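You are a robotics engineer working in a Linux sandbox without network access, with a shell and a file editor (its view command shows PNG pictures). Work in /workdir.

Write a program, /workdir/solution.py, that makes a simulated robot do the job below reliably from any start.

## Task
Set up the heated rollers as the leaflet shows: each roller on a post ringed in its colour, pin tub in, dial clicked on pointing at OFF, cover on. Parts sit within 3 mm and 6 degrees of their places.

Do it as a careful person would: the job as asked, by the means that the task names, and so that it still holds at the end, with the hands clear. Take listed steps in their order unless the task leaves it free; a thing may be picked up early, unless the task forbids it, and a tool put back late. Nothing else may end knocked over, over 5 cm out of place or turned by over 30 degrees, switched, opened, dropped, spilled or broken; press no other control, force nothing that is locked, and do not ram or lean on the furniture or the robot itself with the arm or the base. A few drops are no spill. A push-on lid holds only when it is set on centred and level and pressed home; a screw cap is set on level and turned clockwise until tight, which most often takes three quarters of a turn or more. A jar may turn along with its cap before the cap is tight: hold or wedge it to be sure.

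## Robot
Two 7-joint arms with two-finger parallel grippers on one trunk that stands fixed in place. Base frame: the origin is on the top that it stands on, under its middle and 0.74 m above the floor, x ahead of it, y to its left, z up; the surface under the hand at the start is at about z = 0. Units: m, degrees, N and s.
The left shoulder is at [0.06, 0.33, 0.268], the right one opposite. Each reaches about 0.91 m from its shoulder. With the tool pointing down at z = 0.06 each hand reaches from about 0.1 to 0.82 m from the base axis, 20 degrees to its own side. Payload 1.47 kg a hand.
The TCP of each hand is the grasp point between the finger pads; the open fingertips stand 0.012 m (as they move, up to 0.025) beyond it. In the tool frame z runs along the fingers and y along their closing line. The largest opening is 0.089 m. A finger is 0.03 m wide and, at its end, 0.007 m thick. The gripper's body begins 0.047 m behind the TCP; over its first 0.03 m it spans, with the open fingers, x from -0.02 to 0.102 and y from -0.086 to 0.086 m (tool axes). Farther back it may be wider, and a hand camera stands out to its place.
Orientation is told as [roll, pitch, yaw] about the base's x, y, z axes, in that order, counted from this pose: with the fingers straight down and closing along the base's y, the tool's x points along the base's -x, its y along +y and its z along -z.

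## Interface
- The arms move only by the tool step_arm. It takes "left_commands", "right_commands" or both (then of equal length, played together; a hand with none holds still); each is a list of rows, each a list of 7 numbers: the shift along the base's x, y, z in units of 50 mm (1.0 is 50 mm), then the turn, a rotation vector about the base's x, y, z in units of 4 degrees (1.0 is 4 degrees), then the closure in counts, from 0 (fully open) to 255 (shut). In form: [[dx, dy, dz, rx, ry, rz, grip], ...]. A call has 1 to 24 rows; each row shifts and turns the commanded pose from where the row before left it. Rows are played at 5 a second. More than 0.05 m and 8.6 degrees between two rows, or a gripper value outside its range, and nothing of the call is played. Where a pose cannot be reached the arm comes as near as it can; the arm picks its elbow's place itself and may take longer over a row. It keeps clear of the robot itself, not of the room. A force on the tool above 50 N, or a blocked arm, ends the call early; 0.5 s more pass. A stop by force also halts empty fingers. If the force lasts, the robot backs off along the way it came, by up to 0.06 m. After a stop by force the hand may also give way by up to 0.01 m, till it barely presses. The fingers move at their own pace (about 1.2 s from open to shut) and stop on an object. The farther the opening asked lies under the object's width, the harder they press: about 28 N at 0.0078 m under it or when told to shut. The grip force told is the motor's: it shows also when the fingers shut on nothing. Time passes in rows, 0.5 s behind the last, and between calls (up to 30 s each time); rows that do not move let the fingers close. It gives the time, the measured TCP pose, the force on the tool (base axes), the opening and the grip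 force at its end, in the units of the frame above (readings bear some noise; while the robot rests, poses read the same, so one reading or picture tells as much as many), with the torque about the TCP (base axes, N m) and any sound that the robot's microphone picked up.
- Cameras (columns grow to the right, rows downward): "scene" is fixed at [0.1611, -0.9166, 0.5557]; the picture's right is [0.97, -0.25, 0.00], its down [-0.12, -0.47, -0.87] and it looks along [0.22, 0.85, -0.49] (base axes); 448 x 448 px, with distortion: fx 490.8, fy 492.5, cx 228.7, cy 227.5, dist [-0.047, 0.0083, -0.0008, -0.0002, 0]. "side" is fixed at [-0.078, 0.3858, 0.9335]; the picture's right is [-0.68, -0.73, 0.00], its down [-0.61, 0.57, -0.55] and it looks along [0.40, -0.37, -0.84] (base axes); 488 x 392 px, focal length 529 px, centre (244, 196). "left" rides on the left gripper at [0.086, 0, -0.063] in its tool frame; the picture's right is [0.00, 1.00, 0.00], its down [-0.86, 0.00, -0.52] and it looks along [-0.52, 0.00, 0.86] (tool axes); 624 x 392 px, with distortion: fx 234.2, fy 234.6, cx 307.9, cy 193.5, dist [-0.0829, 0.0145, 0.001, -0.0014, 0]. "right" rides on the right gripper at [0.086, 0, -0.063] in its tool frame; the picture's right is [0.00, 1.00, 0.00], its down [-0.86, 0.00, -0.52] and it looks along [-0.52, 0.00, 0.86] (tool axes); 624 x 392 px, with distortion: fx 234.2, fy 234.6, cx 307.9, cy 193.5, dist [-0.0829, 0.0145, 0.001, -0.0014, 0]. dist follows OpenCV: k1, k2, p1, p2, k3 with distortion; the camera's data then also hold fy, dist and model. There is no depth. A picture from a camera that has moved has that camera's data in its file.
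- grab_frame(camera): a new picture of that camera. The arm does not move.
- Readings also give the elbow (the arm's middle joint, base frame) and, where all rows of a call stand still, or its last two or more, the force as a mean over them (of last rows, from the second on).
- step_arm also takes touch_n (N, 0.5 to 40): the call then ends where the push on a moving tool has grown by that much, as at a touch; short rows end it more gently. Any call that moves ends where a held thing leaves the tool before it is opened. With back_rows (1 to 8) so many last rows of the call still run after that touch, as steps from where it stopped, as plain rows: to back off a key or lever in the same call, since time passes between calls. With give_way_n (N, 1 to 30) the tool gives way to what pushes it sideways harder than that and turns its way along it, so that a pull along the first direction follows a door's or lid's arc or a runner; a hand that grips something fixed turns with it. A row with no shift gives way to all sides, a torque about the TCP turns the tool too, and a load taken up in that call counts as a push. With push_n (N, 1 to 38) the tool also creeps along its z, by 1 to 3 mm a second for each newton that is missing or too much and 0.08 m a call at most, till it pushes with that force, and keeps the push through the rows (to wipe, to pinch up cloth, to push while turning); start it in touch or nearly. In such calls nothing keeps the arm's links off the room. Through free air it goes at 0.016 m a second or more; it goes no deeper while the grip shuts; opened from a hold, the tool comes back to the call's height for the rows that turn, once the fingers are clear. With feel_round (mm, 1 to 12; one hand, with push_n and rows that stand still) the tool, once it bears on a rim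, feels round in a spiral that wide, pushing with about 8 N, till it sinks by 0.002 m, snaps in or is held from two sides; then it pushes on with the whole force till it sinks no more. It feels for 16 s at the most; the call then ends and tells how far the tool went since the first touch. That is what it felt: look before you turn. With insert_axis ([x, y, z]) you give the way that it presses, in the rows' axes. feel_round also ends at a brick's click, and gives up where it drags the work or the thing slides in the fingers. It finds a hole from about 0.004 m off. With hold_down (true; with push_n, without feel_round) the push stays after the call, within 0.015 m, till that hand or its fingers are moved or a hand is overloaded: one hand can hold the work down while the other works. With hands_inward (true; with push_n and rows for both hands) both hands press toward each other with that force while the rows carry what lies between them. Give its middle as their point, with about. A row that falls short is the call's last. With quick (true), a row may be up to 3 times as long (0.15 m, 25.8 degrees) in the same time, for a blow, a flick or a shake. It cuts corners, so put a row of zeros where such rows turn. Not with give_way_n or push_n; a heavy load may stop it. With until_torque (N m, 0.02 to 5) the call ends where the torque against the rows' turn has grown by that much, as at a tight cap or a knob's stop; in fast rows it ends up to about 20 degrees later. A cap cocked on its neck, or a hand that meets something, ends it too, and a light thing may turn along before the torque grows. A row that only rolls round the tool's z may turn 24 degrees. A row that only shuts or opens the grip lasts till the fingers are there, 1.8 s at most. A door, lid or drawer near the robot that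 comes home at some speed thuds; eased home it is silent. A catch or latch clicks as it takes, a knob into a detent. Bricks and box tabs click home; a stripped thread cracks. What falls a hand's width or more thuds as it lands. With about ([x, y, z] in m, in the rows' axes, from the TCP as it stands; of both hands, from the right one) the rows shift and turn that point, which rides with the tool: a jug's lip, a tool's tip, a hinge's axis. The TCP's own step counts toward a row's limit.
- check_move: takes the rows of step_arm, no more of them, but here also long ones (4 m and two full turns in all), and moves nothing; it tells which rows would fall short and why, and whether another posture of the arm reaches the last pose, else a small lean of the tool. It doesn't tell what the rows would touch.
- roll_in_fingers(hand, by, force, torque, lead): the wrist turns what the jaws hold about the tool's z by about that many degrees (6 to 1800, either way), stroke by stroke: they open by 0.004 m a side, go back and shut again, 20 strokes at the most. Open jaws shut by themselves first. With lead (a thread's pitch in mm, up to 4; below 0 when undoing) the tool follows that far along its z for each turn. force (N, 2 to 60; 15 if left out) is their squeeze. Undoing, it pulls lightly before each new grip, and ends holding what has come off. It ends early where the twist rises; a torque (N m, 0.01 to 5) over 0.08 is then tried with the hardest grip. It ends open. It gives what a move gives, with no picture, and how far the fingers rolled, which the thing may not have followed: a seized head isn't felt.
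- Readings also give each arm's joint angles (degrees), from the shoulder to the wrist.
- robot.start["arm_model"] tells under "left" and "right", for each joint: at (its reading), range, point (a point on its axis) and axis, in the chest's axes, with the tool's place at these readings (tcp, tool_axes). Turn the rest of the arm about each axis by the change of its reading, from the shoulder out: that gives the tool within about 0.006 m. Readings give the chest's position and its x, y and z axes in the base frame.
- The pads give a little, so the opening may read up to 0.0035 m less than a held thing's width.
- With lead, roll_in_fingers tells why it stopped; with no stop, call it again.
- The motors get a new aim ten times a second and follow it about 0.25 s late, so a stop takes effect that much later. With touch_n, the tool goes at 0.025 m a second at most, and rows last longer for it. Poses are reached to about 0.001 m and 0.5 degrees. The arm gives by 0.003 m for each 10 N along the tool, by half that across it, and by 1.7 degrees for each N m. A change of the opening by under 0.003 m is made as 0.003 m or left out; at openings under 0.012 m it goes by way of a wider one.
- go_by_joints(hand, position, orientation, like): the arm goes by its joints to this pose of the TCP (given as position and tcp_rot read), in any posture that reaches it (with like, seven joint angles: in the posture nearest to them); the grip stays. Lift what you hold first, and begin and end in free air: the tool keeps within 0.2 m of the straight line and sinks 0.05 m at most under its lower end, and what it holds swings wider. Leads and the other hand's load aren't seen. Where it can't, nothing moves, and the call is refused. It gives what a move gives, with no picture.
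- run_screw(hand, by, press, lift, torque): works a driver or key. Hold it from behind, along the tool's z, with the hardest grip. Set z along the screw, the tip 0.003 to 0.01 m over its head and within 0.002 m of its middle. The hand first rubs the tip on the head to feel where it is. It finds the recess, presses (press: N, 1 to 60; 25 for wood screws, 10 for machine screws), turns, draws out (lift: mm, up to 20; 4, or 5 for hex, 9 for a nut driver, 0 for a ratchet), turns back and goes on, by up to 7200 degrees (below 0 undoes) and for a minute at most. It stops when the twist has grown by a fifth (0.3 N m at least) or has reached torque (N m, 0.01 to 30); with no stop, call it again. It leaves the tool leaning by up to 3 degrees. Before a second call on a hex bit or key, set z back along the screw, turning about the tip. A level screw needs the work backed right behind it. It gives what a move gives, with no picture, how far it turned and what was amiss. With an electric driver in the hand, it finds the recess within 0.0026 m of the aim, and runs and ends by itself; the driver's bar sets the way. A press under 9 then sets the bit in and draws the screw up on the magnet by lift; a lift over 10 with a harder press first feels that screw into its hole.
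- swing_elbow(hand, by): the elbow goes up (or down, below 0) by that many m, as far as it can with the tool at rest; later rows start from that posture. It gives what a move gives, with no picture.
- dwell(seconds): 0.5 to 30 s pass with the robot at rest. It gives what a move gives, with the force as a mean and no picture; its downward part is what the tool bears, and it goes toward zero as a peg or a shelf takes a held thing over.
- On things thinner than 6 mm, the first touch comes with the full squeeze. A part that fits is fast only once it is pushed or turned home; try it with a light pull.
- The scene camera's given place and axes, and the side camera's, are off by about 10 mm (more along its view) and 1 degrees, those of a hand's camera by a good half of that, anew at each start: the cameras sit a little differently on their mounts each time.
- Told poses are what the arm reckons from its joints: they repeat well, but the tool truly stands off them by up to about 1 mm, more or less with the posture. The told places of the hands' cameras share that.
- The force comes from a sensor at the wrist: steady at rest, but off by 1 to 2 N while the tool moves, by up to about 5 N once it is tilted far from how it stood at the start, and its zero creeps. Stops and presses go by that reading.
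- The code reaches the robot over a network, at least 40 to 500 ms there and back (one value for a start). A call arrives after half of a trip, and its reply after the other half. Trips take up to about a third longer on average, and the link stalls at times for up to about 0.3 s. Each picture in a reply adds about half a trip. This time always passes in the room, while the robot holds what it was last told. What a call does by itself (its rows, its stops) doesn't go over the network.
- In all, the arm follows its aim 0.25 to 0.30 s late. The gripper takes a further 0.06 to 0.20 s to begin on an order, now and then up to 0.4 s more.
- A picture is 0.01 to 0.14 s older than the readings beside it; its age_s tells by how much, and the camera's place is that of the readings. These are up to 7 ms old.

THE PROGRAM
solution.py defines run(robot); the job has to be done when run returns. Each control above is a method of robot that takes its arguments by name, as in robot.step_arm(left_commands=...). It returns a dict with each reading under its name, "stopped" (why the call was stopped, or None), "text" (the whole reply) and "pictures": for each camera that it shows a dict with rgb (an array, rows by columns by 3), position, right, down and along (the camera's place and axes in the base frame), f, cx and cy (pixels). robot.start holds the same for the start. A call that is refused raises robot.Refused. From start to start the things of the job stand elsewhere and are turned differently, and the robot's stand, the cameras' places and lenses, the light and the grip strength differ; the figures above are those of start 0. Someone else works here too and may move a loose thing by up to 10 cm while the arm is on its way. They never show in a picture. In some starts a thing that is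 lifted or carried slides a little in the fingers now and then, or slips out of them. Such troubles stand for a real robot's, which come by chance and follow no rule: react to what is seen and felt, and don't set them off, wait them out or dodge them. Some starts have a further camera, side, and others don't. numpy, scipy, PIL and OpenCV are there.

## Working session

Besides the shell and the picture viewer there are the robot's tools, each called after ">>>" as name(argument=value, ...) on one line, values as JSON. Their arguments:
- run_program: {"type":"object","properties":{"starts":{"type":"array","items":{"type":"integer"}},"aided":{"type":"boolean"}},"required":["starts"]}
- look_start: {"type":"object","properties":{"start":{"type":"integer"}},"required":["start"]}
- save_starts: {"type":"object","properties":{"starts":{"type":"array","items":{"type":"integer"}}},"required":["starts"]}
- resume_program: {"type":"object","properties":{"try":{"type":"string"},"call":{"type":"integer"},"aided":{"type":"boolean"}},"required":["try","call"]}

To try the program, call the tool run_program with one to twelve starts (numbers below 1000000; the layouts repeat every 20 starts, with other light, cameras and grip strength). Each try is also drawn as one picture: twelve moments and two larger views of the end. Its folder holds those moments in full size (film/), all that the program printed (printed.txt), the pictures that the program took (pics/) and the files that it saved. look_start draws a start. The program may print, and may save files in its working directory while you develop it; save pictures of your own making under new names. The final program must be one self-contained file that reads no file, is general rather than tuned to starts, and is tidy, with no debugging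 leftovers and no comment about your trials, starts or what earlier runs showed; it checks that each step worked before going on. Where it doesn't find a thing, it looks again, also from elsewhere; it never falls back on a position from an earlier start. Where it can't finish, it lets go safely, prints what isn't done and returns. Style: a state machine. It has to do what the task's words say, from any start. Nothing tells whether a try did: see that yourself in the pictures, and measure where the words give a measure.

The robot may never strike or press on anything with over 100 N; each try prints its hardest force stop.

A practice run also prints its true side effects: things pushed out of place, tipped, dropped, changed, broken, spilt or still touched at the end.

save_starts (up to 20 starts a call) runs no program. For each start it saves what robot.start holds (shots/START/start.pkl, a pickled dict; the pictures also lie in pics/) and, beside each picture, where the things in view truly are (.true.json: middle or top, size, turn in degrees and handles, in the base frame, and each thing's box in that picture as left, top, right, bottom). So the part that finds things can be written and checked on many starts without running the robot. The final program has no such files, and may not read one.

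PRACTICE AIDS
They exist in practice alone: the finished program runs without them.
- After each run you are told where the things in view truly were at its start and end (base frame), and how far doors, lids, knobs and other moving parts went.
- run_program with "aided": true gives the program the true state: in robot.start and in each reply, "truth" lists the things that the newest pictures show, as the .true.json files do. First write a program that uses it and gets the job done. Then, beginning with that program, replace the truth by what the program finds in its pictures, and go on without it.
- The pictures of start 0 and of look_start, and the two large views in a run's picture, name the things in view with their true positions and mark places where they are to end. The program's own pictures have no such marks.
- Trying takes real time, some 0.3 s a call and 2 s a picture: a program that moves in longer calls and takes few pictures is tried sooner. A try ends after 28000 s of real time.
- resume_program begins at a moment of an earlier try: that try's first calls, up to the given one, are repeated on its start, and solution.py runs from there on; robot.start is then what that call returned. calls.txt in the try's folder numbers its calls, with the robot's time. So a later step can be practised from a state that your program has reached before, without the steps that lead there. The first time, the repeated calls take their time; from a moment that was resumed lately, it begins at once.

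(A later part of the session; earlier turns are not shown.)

>>> run_program(starts=[400,401,413,415,417,418,402,408,405,407,416,406], aided=true)

```text
start 400: the program ran to its end; ended at 809 s after 491 calls; force stops 0; side effects: none; picture: runs/025_start400/film.png
truly, at the start (base frame, m): roller heater middle [0.275, -0.077, 0.051], turned -144.0 degrees; pink hair roller middle [0.422, 0.35, 0.042], turned -90.0 degrees; pink hair roller middle [0.314, 0.216, 0.042], turned 170.0 degrees; pink hair roller middle [0.291, 0.361, 0.042], turned 159.0 degrees; purple hair roller middle [0.443, 0.276, 0.042], turned 28.0 degrees; purple hair roller middle [0.487, 0.172, 0.035], turned 5.0 degrees; purple hair roller middle [0.234, 0.287, 0.042], turned -10.0 degrees; purple hair roller middle [0.233, 0.161, 0.042], turned 18.0 degrees; teal hair roller middle [0.403, 0.189, 0.042], turned -146.0 degrees; teal hair roller middle [0.351, 0.324, 0.042], turned -173.0 degrees; teal hair roller middle [0.34, 0.152, 0.042], turned -90.0 degrees; teal hair roller middle [0.34, 0.284, 0.042], turned -90.0 degrees; pin tub middle [0.245, -0.331, 0.033], turned -90.0 degrees; roller cover middle [0.399, -0.401, 0.065], turned -90.0 degrees; heat dial middle [0.271, -0.436, 0.017], turned -87.0 degrees; pink t-shirt middle [0.388, 0.531, 0.048], its own corners (two of the hem, then the upper outer ends) [[0.379, 0.625, 0.008], [0.407, 0.521, 0.006], [0.259, 0.612, 0.016], [0.447, 0.6, 0.005]], the middle of its top edge [0.355, 0.421, 0.008], 12% lying open
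truly, at the end (base frame, m): roller heater middle [0.275, -0.077, 0.051], turned -144.0 degrees; pink hair roller middle [0.342, -0.097, 0.084], turned -150.0 degrees; pink hair roller middle [0.285, -0.139, 0.084], turned 128.0 degrees; pink hair roller middle [0.399, -0.057, 0.084], turned 115.0 degrees; purple hair roller middle [0.376, -0.002, 0.084], turned -19.0 degrees; purple hair roller middle [0.24, -0.101, 0.084], turned -50.0 degrees; purple hair roller middle [0.331, -0.034, 0.084], turned -82.0 degrees; purple hair roller middle [0.285, -0.068, 0.084], turned 5.0 degrees; teal hair roller middle [0.253, -0.022, 0.084], turned -156.0 degrees; teal hair roller middle [0.343, 0.043, 0.084], turned 102.0 degrees; teal hair roller middle [0.207, -0.055, 0.084], turned -147.0 degrees; teal hair roller middle [0.297, 0.01, 0.084], turned -171.0 degrees; pin tub middle [0.205, -0.191, 0.067], turned -22.0 degrees; roller cover middle [0.31, -0.051, 0.099], turned 36.0 degrees; heat dial middle [0.145, -0.109, 0.051], turned -144.0 degrees; pink t-shirt middle [0.388, 0.531, 0.048], its own corners (two of the hem, then the upper outer ends) [[0.379, 0.625, 0.008], [0.407, 0.521, 0.006], [0.259, 0.612, 0.016], [0.447, 0.6, 0.005]], the middle of its top edge [0.355, 0.421, 0.008], 12% lying open
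The heated rollers are set up.

start 401: the program ran to its end; ended at 701 s after 493 calls; force stops 0; side effects: none; picture: runs/025_start401/film.png
truly, at the start (base frame, m): roller heater middle [0.343, -0.087, 0.051], turned -87.0 degrees; pink hair roller middle [0.422, 0.35, 0.042], turned -90.0 degrees; pink hair roller middle [0.312, 0.226, 0.042], turned -134.0 degrees; pink hair roller middle [0.285, 0.36, 0.042], turned 35.0 degrees; purple hair roller middle [0.43, 0.256, 0.042], turned 107.0 degrees; purple hair roller middle [0.404, 0.131, 0.042], turned 30.0 degrees; purple hair roller middle [0.258, 0.284, 0.042], turned -90.0 degrees; purple hair roller middle [0.239, 0.176, 0.042], turned 125.0 degrees; teal hair roller middle [0.42, 0.197, 0.042], turned -171.0 degrees; teal hair roller middle [0.36, 0.346, 0.042], turned -19.0 degrees; teal hair roller middle [0.32, 0.103, 0.033], turned 115.0 degrees; teal hair roller middle [0.376, 0.265, 0.042], turned -80.0 degrees; pin tub middle [0.245, -0.331, 0.033], turned -90.0 degrees; roller cover middle [0.399, -0.401, 0.065], turned -90.0 degrees; heat dial middle [0.266, -0.447, 0.017], turned 161.0 degrees; roller set leaflet middle [0.61, -0.075, 0.133], turned -90.0 degrees
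truly, at the end (base frame, m): roller heater middle [0.343, -0.087, 0.051], turned -87.0 degrees; pink hair roller middle [0.394, 0.027, 0.084], turned -97.0 degrees; pink hair roller middle [0.4, -0.113, 0.084], turned -179.0 degrees; pink hair roller middle [0.397, -0.042, 0.084], turned -13.0 degrees; purple hair roller middle [0.335, 0.038, 0.084], turned 91.0 degrees; purple hair roller middle [0.344, -0.13, 0.084], turned 26.0 degrees; purple hair roller middle [0.341, -0.073, 0.084], turned -84.0 degrees; purple hair roller middle [0.338, -0.018, 0.084], turned 119.0 degrees; teal hair roller middle [0.279, 0.035, 0.084], turned -178.0 degrees; teal hair roller middle [0.282, -0.021, 0.084], turned -74.0 degrees; teal hair roller middle [0.288, -0.132, 0.084], turned -66.0 degrees; teal hair roller middle [0.285, -0.077, 0.084], turned -159.0 degrees; pin tub middle [0.402, -0.208, 0.067], turned -54.0 degrees; roller cover middle [0.342, -0.047, 0.099], turned -87.0 degrees; heat dial middle [0.3, -0.214, 0.051], turned -86.0 degrees; pink t-shirt middle [0.388, 0.531, 0.048], its own corners (two of the hem, then the upper outer ends) [[0.379, 0.625, 0.008], [0.407, 0.521, 0.006], [0.259, 0.612, 0.016], [0.447, 0.6, 0.005]], the middle of its top edge [0.355, 0.421, 0.008], 12% lying open
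The heated rollers are set up.

start 413: the program ran to its end; ended at 955 s after 582 calls; force stops 0; side effects: none; picture: runs/025_start413/film.png
truly, at the start (base frame, m): roller heater middle [0.282, -0.067, 0.051], turned 3.0 degrees; pink hair roller middle [0.392, 0.363, 0.042], turned 148.0 degrees; pink hair roller middle [0.34, 0.218, 0.042], turned -90.0 degrees; pink hair roller middle [0.238, 0.365, 0.042], turned -143.0 degrees; purple hair roller middle [0.407, 0.282, 0.042], turned 95.0 degrees; purple hair roller middle [0.451, 0.161, 0.042], turned 108.0 degrees; purple hair roller middle [0.258, 0.284, 0.042], turned -90.0 degrees; purple hair roller middle [0.151, 0.143, 0.034], turned -30.0 degrees; teal hair roller middle [0.498, 0.227, 0.012], turned 93.0 degrees; teal hair roller middle [0.315, 0.369, 0.042], turned -122.0 degrees; teal hair roller middle [0.375, 0.169, 0.042], turned -91.0 degrees; teal hair roller middle [0.317, 0.288, 0.042], turned -91.0 degrees; pin tub middle [0.236, -0.363, 0.033], turned 171.0 degrees; roller cover middle [0.399, -0.401, 0.065], turned -90.0 degrees; heat dial middle [0.272, -0.456, 0.017], turned -8.0 degrees; roller set leaflet middle [0.613, -0.084, 0.133], turned -91.0 degrees
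truly, at the end (base frame, m): roller heater middle [0.282, -0.067, 0.051], turned 3.0 degrees; pink hair roller middle [0.237, -0.013, 0.084], turned 140.0 degrees; pink hair roller middle [0.167, -0.018, 0.084], turned -91.0 degrees; pink hair roller middle [0.306, -0.009, 0.084], turned 161.0 degrees; purple hair roller middle [0.267, -0.07, 0.084], turned -3.0 degrees; purple hair roller middle [0.212, -0.073, 0.084], turned 25.0 degrees; purple hair roller middle [0.156, -0.076, 0.084], turned 69.0 degrees; purple hair roller middle [0.324, -0.067, 0.084], turned -56.0 degrees; teal hair roller middle [0.159, -0.132, 0.084], turned 113.0 degrees; teal hair roller middle [0.214, -0.129, 0.084], turned 25.0 degrees; teal hair roller middle [0.327, -0.123, 0.084], turned -95.0 degrees; teal hair roller middle [0.271, -0.126, 0.084], turned -19.0 degrees; pin tub middle [0.403, -0.008, 0.067], turned -105.0 degrees; roller cover middle [0.241, -0.069, 0.099], turned 3.0 degrees; heat dial middle [0.408, -0.11, 0.051], turned 4.0 degrees; pink t-shirt middle [0.388, 0.531, 0.048], its own corners (two of the hem, then the upper outer ends) [[0.38, 0.625, 0.008], [0.407, 0.521, 0.006], [0.259, 0.611, 0.016], [0.448, 0.6, 0.005]], the middle of its top edge [0.356, 0.42, 0.008], 12% lying open
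carry: the left hand did not arrive (stopped in row 5 (left hand): the held thing left the tool; the commanded pose is now the measured one)
The heated rollers are set up.

start 415: the program ran to its end; ended at 793 s after 473 calls; force stops 0; side effects: none; picture: runs/025_start415/film.png
truly, at the start (base frame, m): roller heater middle [0.299, -0.071, 0.051], turned -177.0 degrees; pink hair roller middle [0.422, 0.35, 0.042], turned -90.0 degrees; pink hair roller middle [0.34, 0.218, 0.042], turned -90.0 degrees; pink hair roller middle [0.258, 0.35, 0.042], turned -90.0 degrees; purple hair roller middle [0.422, 0.284, 0.042], turned -90.0 degrees; purple hair roller middle [0.438, 0.077, 0.016], turned -149.0 degrees; purple hair roller middle [0.258, 0.284, 0.042], turned -90.0 degrees; purple hair roller middle [0.258, 0.152, 0.042], turned -90.0 degrees; teal hair roller middle [0.451, 0.222, 0.042], turned -43.0 degrees; teal hair roller middle [0.34, 0.35, 0.042], turned -90.0 degrees; teal hair roller middle [0.328, 0.127, 0.042], turned 70.0 degrees; teal hair roller middle [0.344, 0.266, 0.042], turned -1.0 degrees; pin tub middle [0.223, -0.318, 0.033], turned -47.0 degrees; roller cover middle [0.451, -0.413, 0.065], turned 175.0 degrees; heat dial middle [0.234, -0.496, 0.017], turned 46.0 degrees; roller board middle [0.34, 0.251, 0.004], turned -90.0 degrees
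truly, at the end (base frame, m): roller heater middle [0.299, -0.071, 0.051], turned -177.0 degrees; pink hair roller middle [0.344, -0.124, 0.084], turned -146.0 degrees; pink hair roller middle [0.274, -0.128, 0.084], turned -166.0 degrees; pink hair roller middle [0.413, -0.12, 0.084], turned -147.0 degrees; purple hair roller middle [0.369, -0.065, 0.084], turned -171.0 degrees; purple hair roller middle [0.257, -0.071, 0.084], turned -165.0 degrees; purple hair roller middle [0.425, -0.062, 0.084], turned -172.0 degrees; purple hair roller middle [0.313, -0.068, 0.084], turned -135.0 degrees; teal hair roller middle [0.365, -0.008, 0.084], turned -108.0 degrees; teal hair roller middle [0.254, -0.016, 0.084], turned -102.0 degrees; teal hair roller middle [0.31, -0.012, 0.084], turned 34.0 degrees; teal hair roller middle [0.421, -0.006, 0.084], turned -69.0 degrees; pin tub middle [0.178, -0.13, 0.067], turned -1.0 degrees; roller cover middle [0.451, -0.413, 0.065], turned 175.0 degrees; heat dial middle [0.234, -0.495, 0.017], turned 47.0 degrees; pink t-shirt middle [0.388, 0.531, 0.048], its own corners (two of the hem, then the upper outer ends) [[0.38, 0.625, 0.008], [0.407, 0.521, 0.006], [0.259, 0.611, 0.016], [0.448, 0.6, 0.005]], the middle of its top edge [0.356, 0.42, 0.008], 12% lying open
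carry: there is no way to carry the dial
put_back: there is no place for the dial
put_back: there is no place for the dial
put_back: there is no place for the dial
put_back: there is no place for the dial
put_back: there is no place for the dial
put_back: there is no place for the dial
put_back: there is no place for the dial
put_back: there is no place for the dial
put_back: there is no place for the dial
put_back: there is no place for the dial
put_back: there is no place for the dial
put_back: there is no place for the dial
put_back: there is no place for the dial
put_back: there is no place for the dial
put_back: there is no place for the dial
put_back: there is no place for the dial
put_back: there is no place for the dial
Not done: dial, cover

start 417: the program ran to its end; ended at 721 s after 486 calls; force stops 0; side effects: none; picture: runs/025_start417/film.png
truly, at the start (base frame, m): roller heater middle [0.285, 0.018, 0.051], turned -96.0 degrees; pink hair roller middle [0.422, 0.45, 0.042], turned -90.0 degrees; pink hair roller middle [0.315, 0.316, 0.042], turned 2.0 degrees; pink hair roller middle [0.258, 0.45, 0.042], turned -90.0 degrees; purple hair roller middle [0.422, 0.384, 0.042], turned -90.0 degrees; purple hair roller middle [0.402, 0.229, 0.042], turned 85.0 degrees; purple hair roller middle [0.258, 0.384, 0.042], turned -90.0 degrees; purple hair roller middle [0.227, 0.298, 0.042], turned 34.0 degrees; teal hair roller middle [0.444, 0.322, 0.042], turned -61.0 degrees; teal hair roller middle [0.366, 0.438, 0.042], turned 129.0 degrees; teal hair roller middle [0.34, 0.252, 0.042], turned -90.0 degrees; teal hair roller middle [0.311, 0.388, 0.042], turned -60.0 degrees; pin tub middle [0.245, -0.231, 0.033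], turned -90.0 degrees; roller cover middle [0.399, -0.301, 0.065], turned -90.0 degrees; heat dial middle [0.248, -0.382, 0.017], turned 153.0 degrees; pink t-shirt middle [0.388, 0.631, 0.048], its own corners (two of the hem, then the upper outer ends) [[0.38, 0.725, 0.008], [0.407, 0.621, 0.006], [0.259, 0.711, 0.016], [0.448, 0.7, 0.005]], the middle of its top edge [0.356, 0.52, 0.008], 12% lying open
truly, at the end (base frame, m): roller heater middle [0.285, 0.018, 0.051], turned -96.0 degrees; pink hair roller middle [0.346, 0.054, 0.084], turned -143.0 degrees; pink hair roller middle [0.338, -0.017, 0.084], turned -11.0 degrees; pink hair roller middle [0.353, 0.123, 0.084], turned -144.0 degrees; purple hair roller middle [0.284, 0.032, 0.084], turned 157.0 degrees; purple hair roller middle [0.291, 0.087, 0.084], turned 73.0 degrees; purple hair roller middle [0.278, -0.023, 0.084], turned -175.0 degrees; purple hair roller middle [0.297, 0.143, 0.084], turned -39.0 degrees; teal hair roller middle [0.229, 0.038, 0.084], turned -175.0 degrees; teal hair roller middle [0.242, 0.149, 0.084], turned 55.0 degrees; teal hair roller middle [0.223, -0.018, 0.084], turned -91.0 degrees; teal hair roller middle [0.235, 0.094, 0.084], turned 168.0 degrees; pin tub middle [0.323, -0.112, 0.067], turned -64.0 degrees; roller cover middle [0.29, 0.058, 0.099], turned -96.0 degrees; heat dial middle [0.222, -0.1, 0.051], turned -96.0 degrees; pink t-shirt middle [0.388, 0.631, 0.048], its own corners (two of the hem, then the upper outer ends) [[0.38, 0.725, 0.008], [0.407, 0.621, 0.006], [0.259, 0.711, 0.016], [0.448, 0.7, 0.005]], the middle of its top edge [0.356, 0.52, 0.008], 12% lying open
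The heated rollers are set up.

start 418: the program ran to its end; ended at 867 s after 544 calls; force stops 0; side effects: none; picture: runs/025_start418/film.png
truly, at the start (base frame, m): roller heater middle [0.278, 0.033, 0.051], turned 158.0 degrees; pink hair roller middle [0.448, 0.436, 0.042], turned -15.0 degrees; pink hair roller middle [0.316, 0.337, 0.042], turned 87.0 degrees; pink hair roller middle [0.276, 0.467, 0.042], turned 153.0 degrees; purple hair roller middle [0.422, 0.384, 0.042], turned -90.0 degrees; purple hair roller middle [0.422, 0.252, 0.042], turned -90.0 degrees; purple hair roller middle [0.258, 0.384, 0.042], turned -90.0 degrees; purple hair roller middle [0.187, 0.284, 0.016], turned -84.0 degrees; teal hair roller middle [0.422, 0.318, 0.042], turned -90.0 degrees; teal hair roller middle [0.34, 0.45, 0.042], turned -90.0 degrees; teal hair roller middle [0.31, 0.188, 0.012], turned -177.0 degrees; teal hair roller middle [0.35, 0.393, 0.042], turned 38.0 degrees; pin tub middle [0.26, -0.179, 0.033], turned 171.0 degrees; roller cover middle [0.399, -0.301, 0.065], turned -90.0 degrees; heat dial middle [0.232, -0.271, 0.017], turned 164.0 degrees; roller set leaflet middle [0.612, 0.073, 0.133], turned -89.0 degrees
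truly, at the end (base frame, m): roller heater middle [0.278, 0.033, 0.051], turned 158.0 degrees; pink hair roller middle [0.296, -0.035, 0.084], turned -55.0 degrees; pink hair roller middle [0.231, -0.009, 0.084], turned -30.0 degrees; pink hair roller middle [0.361, -0.06, 0.084], turned 112.0 degrees; purple hair roller middle [0.396, -0.011, 0.084], turned -107.0 degrees; purple hair roller middle [0.344, 0.009, 0.084], turned -100.0 degrees; purple hair roller middle [0.291, 0.03, 0.084], turned -145.0 degrees; purple hair roller middle [0.239, 0.051, 0.084], turned 30.0 degrees; teal hair roller middle [0.364, 0.062, 0.084], turned -105.0 degrees; teal hair roller middle [0.417, 0.041, 0.084], turned -94.0 degrees; teal hair roller middle [0.259, 0.103, 0.084], turned 177.0 degrees; teal hair roller middle [0.311, 0.082, 0.084], turned 25.0 degrees; pin tub middle [0.143, 0.031, 0.067], turned -144.0 degrees; roller cover middle [0.317, 0.017, 0.099], turned -22.0 degrees; heat dial middle [0.181, 0.125, 0.051], turned 159.0 degrees; pink t-shirt middle [0.388, 0.631, 0.048], its own corners (two of the hem, then the upper outer ends) [[0.38, 0.725, 0.008], [0.407, 0.621, 0.006], [0.259, 0.711, 0.016], [0.448, 0.7, 0.005]], the middle of its top edge [0.356, 0.52, 0.008], 12% lying open
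The heated rollers are set up.

start 402: the program ran to its end; ended at 916 s after 554 calls; force stops 0; side effects: none; picture: runs/025_start402/film.png
truly, at the start (base frame, m): roller heater middle [0.283, -0.063, 0.051], turned 167.0 degrees; pink hair roller middle [0.422, 0.35, 0.042], turned -90.0 degrees; pink hair roller middle [0.358, 0.191, 0.042], turned 14.0 degrees; pink hair roller middle [0.187, 0.397, 0.019], turned 72.0 degrees; purple hair roller middle [0.437, 0.283, 0.042], turned -134.0 degrees; purple hair roller middle [0.422, 0.152, 0.042], turned -90.0 degrees; purple hair roller middle [0.294, 0.329, 0.042], turned -150.0 degrees; purple hair roller middle [0.184, 0.145, 0.016], turned -89.0 degrees; teal hair roller middle [0.422, 0.218, 0.042], turned -90.0 degrees; teal hair roller middle [0.319, 0.389, 0.04], turned -92.0 degrees; teal hair roller middle [0.371, 0.138, 0.042], turned 27.0 degrees; teal hair roller middle [0.325, 0.262, 0.042], turned -50.0 degrees; pin tub middle [0.233, -0.279, 0.033], turned -97.0 degrees; roller cover middle [0.392, -0.394, 0.065], turned -91.0 degrees; heat dial middle [0.258, -0.42, 0.017], turned 53.0 degrees; pink t-shirt middle [0.388, 0.531, 0.048], its own corners (two of the hem, then the upper outer ends) [[0.379, 0.625, 0.008], [0.407, 0.521, 0.006], [0.259, 0.612, 0.016], [0.447, 0.6, 0.005]], the middle of its top edge [0.355, 0.421, 0.008], 12% lying open
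truly, at the end (base frame, m): roller heater middle [0.283, -0.063, 0.051], turned 167.0 degrees; pink hair roller middle [0.311, -0.127, 0.084], turned 152.0 degrees; pink hair roller middle [0.38, -0.143, 0.084], turned 25.0 degrees; pink hair roller middle [0.243, -0.111, 0.084], turned -55.0 degrees; purple hair roller middle [0.352, -0.077, 0.084], turned -142.0 degrees; purple hair roller middle [0.297, -0.064, 0.084], turned -102.0 degrees; purple hair roller middle [0.406, -0.09, 0.084], turned 169.0 degrees; purple hair roller middle [0.242, -0.052, 0.084], turned -8.0 degrees; teal hair roller middle [0.364, -0.022, 0.084], turned -92.0 degrees; teal hair roller middle [0.254, 0.003, 0.084], turned 59.0 degrees; teal hair roller middle [0.309, -0.009, 0.084], turned 8.0 degrees; teal hair roller middle [0.419, -0.035, 0.084], turned -37.0 degrees; pin tub middle [0.149, -0.085, 0.067], turned -6.0 degrees; roller cover middle [0.325, -0.072, 0.099], turned -13.0 degrees; heat dial middle [0.173, 0.014, 0.051], turned 167.0 degrees; pink t-shirt middle [0.388, 0.532, 0.048], its own corners (two of the hem, then the upper outer ends) [[0.38, 0.626, 0.008], [0.408, 0.521, 0.006], [0.259, 0.612, 0.016], [0.448, 0.601, 0.005]], the middle of its top edge [0.356, 0.421, 0.008], 12% lying open
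The heated rollers are set up.

start 408: the program ran to its end; ended at 994 s after 588 calls; force stops 0; side effects: none; picture: runs/025_start408/film.png
truly, at the start (base frame, m): roller heater middle [0.338, -0.185, 0.051], turned -88.0 degrees; pink hair roller middle [0.403, 0.257, 0.042], turned 5.0 degrees; pink hair roller middle [0.358, 0.102, 0.042], turned 1.0 degrees; pink hair roller middle [0.283, 0.251, 0.042], turned 75.0 degrees; purple hair roller middle [0.496, 0.199, 0.016], turned -100.0 degrees; purple hair roller middle [0.424, 0.085, 0.042], turned -128.0 degrees; purple hair roller middle [0.191, 0.197, 0.016], turned 90.0 degrees; purple hair roller middle [0.2, 0.089, 0.034], turned -175.0 degrees; teal hair roller middle [0.438, 0.135, 0.042], turned 5.0 degrees; teal hair roller middle [0.34, 0.25, 0.042], turned -90.0 degrees; teal hair roller middle [0.354, 0.053, 0.042], turned 144.0 degrees; teal hair roller middle [0.356, 0.173, 0.042], turned -36.0 degrees; pin tub middle [0.24, -0.476, 0.033], turned -78.0 degrees; roller cover middle [0.399, -0.501, 0.065], turned -90.0 degrees; heat dial middle [0.241, -0.557, 0.017], turned 18.0 degrees; roller set leaflet middle [0.61, -0.175, 0.133], turned -90.0 degrees
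truly, at the end (base frame, m): roller heater middle [0.338, -0.185, 0.051], turned -88.0 degrees; pink hair roller middle [0.393, -0.141, 0.084], turned -2.0 degrees; pink hair roller middle [0.395, -0.211, 0.084], turned 42.0 degrees; pink hair roller middle [0.39, -0.071, 0.084], turned 84.0 degrees; purple hair roller middle [0.338, -0.227, 0.084], turned -127.0 degrees; purple hair roller middle [0.333, -0.116, 0.084], turned -135.0 degrees; purple hair roller middle [0.336, -0.171, 0.084], turned -104.0 degrees; purple hair roller middle [0.331, -0.059, 0.084], turned -170.0 degrees; teal hair roller middle [0.275, -0.061, 0.084], turned -56.0 degrees; teal hair roller middle [0.277, -0.117, 0.084], turned -175.0 degrees; teal hair roller middle [0.281, -0.23, 0.084], turned 126.0 degrees; teal hair roller middle [0.279, -0.173, 0.084], turned -42.0 degrees; pin tub middle [0.395, -0.306, 0.067], turned -34.0 degrees; roller cover middle [0.337, -0.144, 0.099], turned -88.0 degrees; heat dial middle [0.293, -0.311, 0.051], turned -89.0 degrees; pink t-shirt middle [0.388, 0.431, 0.048], its own corners (two of the hem, then the upper outer ends) [[0.38, 0.525, 0.008], [0.407, 0.421, 0.006], [0.259, 0.511, 0.016], [0.448, 0.5, 0.005]], the middle of its top edge [0.355, 0.32, 0.008], 12% lying open
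carry: the right hand did not arrive (stopped in row 5 (right hand): the held thing left the tool; the commanded pose is now the measured one)
The heated rollers are set up.

start 405: the program ran to its end; ended at 966 s after 602 calls; force stops 0; side effects: none; picture: runs/025_start405/film.png
truly, at the start (base frame, m): roller heater middle [0.282, -0.145, 0.051], turned -7.0 degrees; pink hair roller middle [0.422, 0.3, 0.042], turned -90.0 degrees; pink hair roller middle [0.374, 0.164, 0.042], turned -94.0 degrees; pink hair roller middle [0.191, 0.33, 0.019], turned 69.0 degrees; purple hair roller middle [0.491, 0.232, 0.016], turned -90.0 degrees; purple hair roller middle [0.492, 0.116, 0.016], turned -89.0 degrees; purple hair roller middle [0.246, 0.247, 0.042], turned 17.0 degrees; purple hair roller middle [0.136, 0.15, 0.034], turned -85.0 degrees; teal hair roller middle [0.422, 0.168, 0.042], turned -90.0 degrees; teal hair roller middle [0.306, 0.273, 0.042], turned -18.0 degrees; teal hair roller middle [0.314, 0.09, 0.042], turned -156.0 degrees; teal hair roller middle [0.314, 0.222, 0.042], turned 87.0 degrees; pin tub middle [0.245, -0.381, 0.033], turned -90.0 degrees; roller cover middle [0.399, -0.451, 0.065], turned -90.0 degrees; heat dial middle [0.211, -0.551, 0.015], turned 90.0 degrees; pink t-shirt middle [0.388, 0.481, 0.048], its own corners (two of the hem, then the upper outer ends) [[0.379, 0.575, 0.008], [0.407, 0.471, 0.006], [0.259, 0.562, 0.016], [0.447, 0.55, 0.005]], the middle of its top edge [0.355, 0.371, 0.008], 12% lying open
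truly, at the end (base frame, m): roller heater middle [0.282, -0.145, 0.051], turned -7.0 degrees; pink hair roller middle [0.178, -0.075, 0.084], turned -93.0 degrees; pink hair roller middle [0.248, -0.084, 0.084], turned -106.0 degrees; pink hair roller middle [0.317, -0.093, 0.084], turned 72.0 degrees; purple hair roller middle [0.213, -0.139, 0.084], turned -100.0 degrees; purple hair roller middle [0.158, -0.13, 0.084], turned -168.0 degrees; purple hair roller middle [0.324, -0.153, 0.084], turned -86.0 degrees; purple hair roller middle [0.268, -0.145, 0.084], turned -102.0 degrees; teal hair roller middle [0.206, -0.194, 0.084], turned -114.0 degrees; teal hair roller middle [0.317, -0.208, 0.084], turned -7.0 degrees; teal hair roller middle [0.15, -0.186, 0.084], turned 81.0 degrees; teal hair roller middle [0.261, -0.2, 0.084], turned -15.0 degrees; pin tub middle [0.413, -0.109, 0.067], turned -30.0 degrees; roller cover middle [0.242, -0.14, 0.099], turned -7.0 degrees; heat dial middle [0.399, -0.211, 0.051], turned -3.0 degrees; pink t-shirt middle [0.388, 0.481, 0.048], its own corners (two of the hem, then the upper outer ends) [[0.379, 0.575, 0.008], [0.407, 0.471, 0.006], [0.259, 0.562, 0.016], [0.447, 0.55, 0.005]], the middle of its top edge [0.355, 0.371, 0.008], 12% lying open
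The heated rollers are set up.

start 407: the program ran to its end; ended at 1087 s after 1166 calls; force stops 0; side effects: none; picture: runs/025_start407/film.png
truly, at the start (base frame, m): roller heater middle [0.256, 0.04, 0.051], turned -90.0 degrees; pink hair roller middle [0.422, 0.45, 0.042], turned -90.0 degrees; pink hair roller middle [0.34, 0.318, 0.042], turned -90.0 degrees; pink hair roller middle [0.273, 0.435, 0.042], turned -92.0 degrees; purple hair roller middle [0.429, 0.395, 0.042], turned -173.0 degrees; purple hair roller middle [0.427, 0.23, 0.042], turned 20.0 degrees; purple hair roller middle [0.258, 0.384, 0.042], turned -90.0 degrees; purple hair roller middle [0.125, 0.251, 0.034], turned -55.0 degrees; teal hair roller middle [0.398, 0.333, 0.042], turned -81.0 degrees; teal hair roller middle [0.34, 0.45, 0.042], turned -90.0 degrees; teal hair roller middle [0.346, 0.273, 0.042], turned 86.0 degrees; teal hair roller middle [0.35, 0.388, 0.042], turned 127.0 degrees; pin tub middle [0.208, -0.186, 0.031], turned -110.0 degrees; roller cover middle [0.399, -0.301, 0.065], turned -90.0 degrees; heat dial middle [0.26, -0.365, 0.017], turned -164.0 degrees; roller set leaflet middle [0.602, 0.06, 0.133], turned -85.0 degrees
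truly, at the end (base frame, m): roller heater middle [0.256, 0.04, 0.051], turned -90.0 degrees; pink hair roller middle [0.312, 0.082, 0.084], turned 153.0 degrees; pink hair roller middle [0.312, 0.013, 0.084], turned -136.0 degrees; pink hair roller middle [0.311, 0.152, 0.084], turned -144.0 degrees; purple hair roller middle [0.253, 0.11, 0.084], turned 143.0 degrees; purple hair roller middle [0.253, 0.166, 0.084], turned -20.0 degrees; purple hair roller middle [0.254, 0.054, 0.084], turned -99.0 degrees; purple hair roller middle [0.254, -0.003, 0.084], turned -34.0 degrees; teal hair roller middle [0.198, -0.003, 0.084], turned -173.0 degrees; teal hair roller middle [0.198, 0.109, 0.084], turned -173.0 degrees; teal hair roller middle [0.197, 0.165, 0.084], turned 139.0 degrees; teal hair roller middle [0.198, 0.054, 0.084], turned 58.0 degrees; pin tub middle [0.309, -0.084, 0.067], turned -169.0 degrees; roller cover middle [0.255, 0.081, 0.099], turned -90.0 degrees; heat dial middle [0.207, -0.085, 0.051], turned -90.0 degrees; pink t-shirt middle [0.388, 0.631, 0.048], its own corners (two of the hem, then the upper outer ends) [[0.38, 0.725, 0.008], [0.407, 0.621, 0.006], [0.259, 0.711, 0.016], [0.448, 0.7, 0.005]], the middle of its top edge [0.356, 0.52, 0.008], 12% lying open
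grasp: the fingers met something on their way to the purple roller
The heated rollers are set up.

start 416: the program ran to its end; ended at 909 s after 527 calls; force stops 0; side effects: none; picture: runs/025_start416/film.png
truly, at the start (base frame, m): roller heater middle [0.296, 0.022, 0.051], turned -83.0 degrees; pink hair roller middle [0.339, 0.456, 0.042], turned 99.0 degrees; pink hair roller middle [0.29, 0.318, 0.042], turned -90.0 degrees; pink hair roller middle [0.208, 0.45, 0.042], turned -90.0 degrees; purple hair roller middle [0.389, 0.375, 0.042], turned 97.0 degrees; purple hair roller middle [0.372, 0.252, 0.042], turned -90.0 degrees; purple hair roller middle [0.208, 0.384, 0.042], turned -90.0 degrees; purple hair roller middle [0.048, 0.244, 0.034], turned 50.0 degrees; teal hair roller middle [0.372, 0.318, 0.042], turned -90.0 degrees; teal hair roller middle [0.264, 0.449, 0.042], turned 55.0 degrees; teal hair roller middle [0.309, 0.233, 0.042], turned 149.0 degrees; teal hair roller middle [0.275, 0.399, 0.042], turned 16.0 degrees; pin tub middle [0.195, -0.231, 0.033], turned -90.0 degrees; roller cover middle [0.349, -0.301, 0.065], turned -90.0 degrees; heat dial middle [0.172, -0.404, 0.017], turned 149.0 degrees; roller board middle [0.29, 0.351, 0.004], turned -90.0 degrees
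truly, at the end (base frame, m): roller heater middle [0.296, 0.022, 0.051], turned -83.0 degrees; pink hair roller middle [0.347, 0.07, 0.084], turned 30.0 degrees; pink hair roller middle [0.355, 0.001, 0.084], turned -128.0 degrees; pink hair roller middle [0.338, 0.14, 0.084], turned -158.0 degrees; purple hair roller middle [0.279, 0.147, 0.084], turned 60.0 degrees; purple hair roller middle [0.285, 0.092, 0.084], turned -75.0 degrees; purple hair roller middle [0.292, 0.035, 0.084], turned -139.0 degrees; purple hair roller middle [0.299, -0.02, 0.084], turned 39.0 degrees; teal hair roller middle [0.243, -0.027, 0.084], turned 161.0 degrees; teal hair roller middle [0.237, 0.029, 0.084], turned -23.0 degrees; teal hair roller middle [0.23, 0.084, 0.084], turned 107.0 degrees; teal hair roller middle [0.223, 0.141, 0.084], turned -53.0 degrees; pin tub middle [0.363, -0.095, 0.067], turned -90.0 degrees; roller cover middle [0.291, 0.063, 0.099], turned -83.0 degrees; heat dial middle [0.261, -0.107, 0.051], turned -83.0 degrees; pink t-shirt middle [0.338, 0.631, 0.048], its own corners (two of the hem, then the upper outer ends) [[0.329, 0.725, 0.008], [0.357, 0.621, 0.006], [0.209, 0.712, 0.016], [0.397, 0.7, 0.005]], the middle of its top edge [0.305, 0.521, 0.008], 12% lying open
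The heated rollers are set up.

start 406: the program ran to its end; ended at 800 s after 516 calls; force stops 0; side effects: none; picture: runs/025_start406/film.png
truly, at the start (base frame, m): roller heater middle [0.326, -0.076, 0.051], turned 79.0 degrees; pink hair roller middle [0.422, 0.35, 0.042], turned -90.0 degrees; pink hair roller middle [0.34, 0.218, 0.042], turned -90.0 degrees; pink hair roller middle [0.282, 0.353, 0.042], turned 67.0 degrees; purple hair roller middle [0.422, 0.284, 0.042], turned -90.0 degrees; purple hair roller middle [0.437, 0.157, 0.042], turned -145.0 degrees; purple hair roller middle [0.275, 0.298, 0.042], turned 2.0 degrees; purple hair roller middle [0.276, 0.191, 0.042], turned -83.0 degrees; teal hair roller middle [0.448, 0.221, 0.042], turned 94.0 degrees; teal hair roller middle [0.374, 0.386, 0.041], turned 177.0 degrees; teal hair roller middle [0.34, 0.152, 0.042], turned -90.0 degrees; teal hair roller middle [0.364, 0.313, 0.042], turned -102.0 degrees; pin tub middle [0.245, -0.331, 0.033], turned -90.0 degrees; roller cover middle [0.399, -0.401, 0.065], turned -90.0 degrees; heat dial middle [0.231, -0.485, 0.017], turned -98.0 degrees; pink t-shirt middle [0.388, 0.531, 0.048], its own corners (two of the hem, then the upper outer ends) [[0.379, 0.625, 0.008], [0.407, 0.521, 0.006], [0.259, 0.612, 0.016], [0.447, 0.6, 0.005]], the middle of its top edge [0.355, 0.421, 0.008], 12% lying open
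truly, at the end (base frame, m): roller heater middle [0.326, -0.076, 0.051], turned 79.0 degrees; pink hair roller middle [0.25, -0.175, 0.084], turned -179.0 degrees; pink hair roller middle [0.277, -0.038, 0.084], turned -158.0 degrees; pink hair roller middle [0.263, -0.107, 0.084], turned -2.0 degrees; purple hair roller middle [0.325, -0.09, 0.084], turned -97.0 degrees; purple hair roller middle [0.304, -0.2, 0.084], turned 170.0 degrees; purple hair roller middle [0.315, -0.145, 0.084], turned 15.0 degrees; purple hair roller middle [0.336, -0.035, 0.084], turned -142.0 degrees; teal hair roller middle [0.359, -0.211, 0.084], turned 24.0 degrees; teal hair roller middle [0.391, -0.045, 0.084], turned -121.0 degrees; teal hair roller middle [0.38, -0.1, 0.084], turned -83.0 degrees; teal hair roller middle [0.369, -0.156, 0.084], turned -104.0 degrees; pin tub middle [0.299, 0.057, 0.067], turned -47.0 degrees; roller cover middle [0.318, -0.118, 0.099], turned -101.0 degrees; heat dial middle [0.399, 0.036, 0.051], turned 79.0 degrees; pink t-shirt middle [0.388, 0.531, 0.048], its own corners (two of the hem, then the upper outer ends) [[0.379, 0.625, 0.008], [0.407, 0.521, 0.006], [0.259, 0.612, 0.016], [0.447, 0.6, 0.005]], the middle of its top edge [0.355, 0.421, 0.008], 12% lying open
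The heated rollers are set up.
```

```bash
cd /workdir; ls; ls runs | tail -15; wc -l dev/src/*; cat dev/lg; for d in runs/025_*; do echo == $d; grep -h 'END\|TROUBLE\|SLIDE\|SHUN\|REFUSED' $d/log.txt | cut -c1-220 | head -12; done
```

```text
dev
pics
runs
shots
solution.py
start0
view
024_start416
024_start417
024_start418
025_start400
025_start401
025_start402
025_start405
025_start406
025_start407
025_start408
025_start413
025_start415
025_start416
025_start417
025_start418
    10 dev/src/00_head.py
   167 dev/src/10_geometry.py
    59 dev/src/20_gripper.py
   339 dev/src/30_view.py
   133 dev/src/40_heater.py
    73 dev/src/45_room.py
   390 dev/src/50_parts.py
   328 dev/src/60_arm.py
   115 dev/src/70_world.py
   205 dev/src/75_plan.py
   441 dev/src/80_job.py
  2260 total
#!/bin/bash
# lg run from to : compact log between times
awk -v a=$2 -v b=$3 '{t=substr($1,2,length($1)-2)+0} /^\[/&&t>=a&&t<=b{print}' /workdir/runs/$1/log.txt | grep -v "${4:-LOOK\|go_b\|seated?}" | sed 's/stopped in row \([0-9]*\) ([a-z ]*): the force on the tool changed.*/TOUCH \1/; s/; the commanded pose.*//' | cut -c1-${W:-170}
== runs/025_start400
[807] END pink 0.5/0/0 | pink 0.6/0/0 | pink 0.7/0/0 | purp 0.8/0/0 | purp 0.1/0/0 | purp 1.3/0/0 | purp 1.3/0/0 | teal 1.2/0/0 | teal 1.8/0/0 | teal 0.5/0/0 | teal 0.8/0/0 | pin  0.8/0/0 | dial 1.1/0/0 | cove 1.3/0/0 cl
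== runs/025_start401
[664] TRUEHOLD cove before [ 4.7  0.7 -2.4] after [ 4.5  0.8 -2.3] tilt true 0 before 0 after 0 SLIDE
[701] END pink 1.4/0/0 | pink 0.4/0/0 | pink 1.4/0/0 | purp 1.3/0/0 | purp 1.4/0/0 | purp 0.8/0/0 | purp 1.7/0/0 | teal 1.4/0/0 | teal 1.5/0/0 | teal 1.7/0/0 | teal 1.0/0/0 | pin  1.1/0/0 | dial 1.8/0/1 | cove 2.8/0/0 cl
== runs/025_start402
[661] REFUSED go_by_joints {'hand': 'left', 'position': [0.2289879741297136, -0.04551041078241338, 0.22128528137423858], 'orientation': [0.0, -45.0, -28.050498024539404], 'like': [77.50874854307826, -25.623154503994208, 
[915] END pink 0.2/0/0 | pink 0.9/0/0 | pink 0.7/0/0 | purp 0.9/0/0 | purp 0.2/0/0 | purp 0.7/0/0 | purp 1.0/0/0 | teal 0.3/0/0 | teal 0.8/0/0 | teal 1.4/0/0 | teal 1.6/0/0 | pin  2.7/0/0 | dial 1.5/0/0 | cove 0.9/0/0 cl
== runs/025_start405
[852] TRUEHOLD dial before [-0.1 -0.1 -0.5] after [-0.8 -1.  -0.7] tilt true 6 before 0 after 0 SLIDE
[855] TRUEHOLD dial before [-2.  -0.8 -0.1] after [-2.2 -1.  -0.2] tilt true 6 before 0 after 0 SLIDE
[862] TRUEHOLD dial before [-1.8 -1.2 -0.8] after [-1.5 -1.5 -0.5] tilt true 5 before 0 after 0 SLIDE
[966] END pink 0.4/0/0 | pink 1.0/0/0 | pink 0.5/0/0 | purp 1.9/0/0 | purp 1.6/0/0 | purp 0.6/0/0 | purp 1.3/0/0 | teal 0.9/0/0 | teal 1.5/0/0 | teal 1.1/0/0 | teal 1.3/0/0 | pin  2.4/0/0 | dial 1.6/0/4 | cove 2.3/0/0 cl
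== runs/025_start406
[799] END pink 0.9/0/0 | pink 0.1/0/0 | pink 0.9/0/0 | purp 0.6/0/0 | purp 0.7/0/0 | purp 0.7/0/0 | purp 0.7/0/0 | teal 0.2/0/0 | teal 0.6/0/0 | teal 1.2/0/0 | teal 1.2/0/0 | pin  2.5/0/0 | dial 0.9/0/0 | cove 0.6/0/0 cl
== runs/025_start407
[565] SHUN
[622] SHUN
[687] TROUBLE the fingers met something on their way to the purple roller
[893] TRUEHOLD pin  before [-4.4  0.8  3.8] after [-4.3  1.   3.5] tilt true 4 before 0 after 0 SLIDE
[918] TRUEHOLD pin  before [-5.3  0.6  1.5] after [-2.   0.4  0.5] tilt true 1 before 0 after 0 SLIDE
[1086] END pink 1.0/0/0 | pink 1.0/0/0 | pink 0.2/0/0 | purp 0.5/0/0 | purp 0.6/0/0 | purp 0.5/0/0 | purp 1.5/0/0 | teal 1.0/0/0 | teal 1.2/0/0 | teal 0.1/0/0 | teal 1.1/0/0 | pin  1.4/0/0 | dial 1.6/0/0 | cove 1.7/0/0 c
== runs/025_start408
[585] TROUBLE the right hand did not arrive (stopped in row 5 (right hand): the held thing left the tool; the commanded pose is now the measured one)
[993] END pink 0.5/0/0 | pink 0.8/0/0 | pink 0.6/0/0 | purp 0.5/0/0 | purp 1.4/0/0 | purp 0.7/0/0 | purp 0.6/0/0 | teal 0.4/0/0 | teal 0.5/0/0 | teal 0.6/0/0 | teal 1.5/0/0 | pin  0.5/0/0 | dial 1.3/0/-1 | cove 1.7/0/0 c
== runs/025_start413
[136] TROUBLE the left hand did not arrive (stopped in row 5 (left hand): the held thing left the tool; the commanded pose is now the measured one)
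[694] TRUEHOLD teal before [ 0.4 -0.2  1. ] after [1.6 0.5 0.6] tilt true 3 before 0 after 1 SLIDE
[826] REFUSED go_by_joints {'hand': 'right', 'position': [0.4047285731310358, -0.11218026877159908, 0.18719598507245733], 'orientation': [3.81666561775622e-14, 15.000000000000034, -166.63365914892898], 'like': [-27.58294
[954] END pink 0.9/0/0 | pink 0.6/0/0 | pink 0.8/0/0 | purp 0.3/0/0 | purp 0.4/0/0 | purp 0.7/0/0 | purp 0.5/0/0 | teal 0.4/0/0 | teal 0.8/0/0 | teal 0.5/0/0 | teal 0.5/0/0 | pin  1.1/0/0 | dial 0.6/0/1 | cove 1.5/0/0 cl
== runs/025_start415
[189] TRUEHOLD pink before [2.8 0.6 0.2] after [ 1.8 -0.7  0.1] tilt true 0 before 0 after 1 SLIDE
[629] REFUSED go_by_joints {'hand': 'right', 'position': [0.2395089523097412, -0.07330559294572452, 0.2188], 'orientation': [0.0, 59.999999999999986, -176.8295011601106], 'like': [91.94493048637764, -36.23255793736859, 0
[629] REFUSED go_by_joints {'hand': 'right', 'position': [0.2395089523097412, -0.07330559294572452, 0.2188], 'orientation': [0.0, 59.999999999999986, -176.8295011601106], 'like': [91.94493048637764, -36.23255793736859, 0
[752] TROUBLE there is no way to carry the dial
[754] TROUBLE there is no place for the dial
[755] TROUBLE there is no place for the dial
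[757] TROUBLE there is no place for the dial
[758] TROUBLE there is no place for the dial
[760] TROUBLE there is no place for the dial
[761] TROUBLE there is no place for the dial
[762] TROUBLE there is no place for the dial
[764] TROUBLE there is no place for the dial
== runs/025_start416
[862] TRUEHOLD cove before [0.1 0.3 5.9] after [ 1.4  0.3 -1. ] tilt true 0 before 0 after 0 SLIDE
[907] END pink 0.4/0/0 | pink 1.0/0/0 | pink 0.4/0/0 | purp 0.4/0/0 | purp 0.6/0/0 | purp 1.2/0/0 | purp 0.6/0/0 | teal 0.4/0/0 | teal 1.0/0/0 | teal 0.6/0/0 | teal 0.9/0/0 | pin  1.3/0/0 | dial 0.9/0/0 | cove 1.3/0/0 cl
== runs/025_start417
[720] END pink 0.7/0/0 | pink 0.7/0/0 | pink 1.6/0/0 | purp 1.0/0/0 | purp 1.3/0/0 | purp 0.9/0/0 | purp 0.5/0/0 | teal 1.4/0/0 | teal 0.4/0/0 | teal 0.7/0/0 | teal 1.1/0/0 | pin  2.1/0/0 | dial 1.2/0/0 | cove 2.3/0/0 cl
== runs/025_start418
[826] TRUEHOLD cove before [2.7 0.6 0. ] after [ 2.4  1.8 -0.1] tilt true 0 before 0 after 0 SLIDE
[866] END pink 1.1/0/0 | pink 1.0/0/0 | pink 0.8/0/0 | purp 0.7/0/0 | purp 0.3/0/0 | purp 1.3/0/0 | purp 1.4/0/0 | teal 0.5/0/0 | teal 1.3/0/0 | teal 1.8/0/0 | teal 1.9/0/0 | pin  1.9/0/0 | dial 1.0/0/1 | cove 0.8/0/0 cl
```

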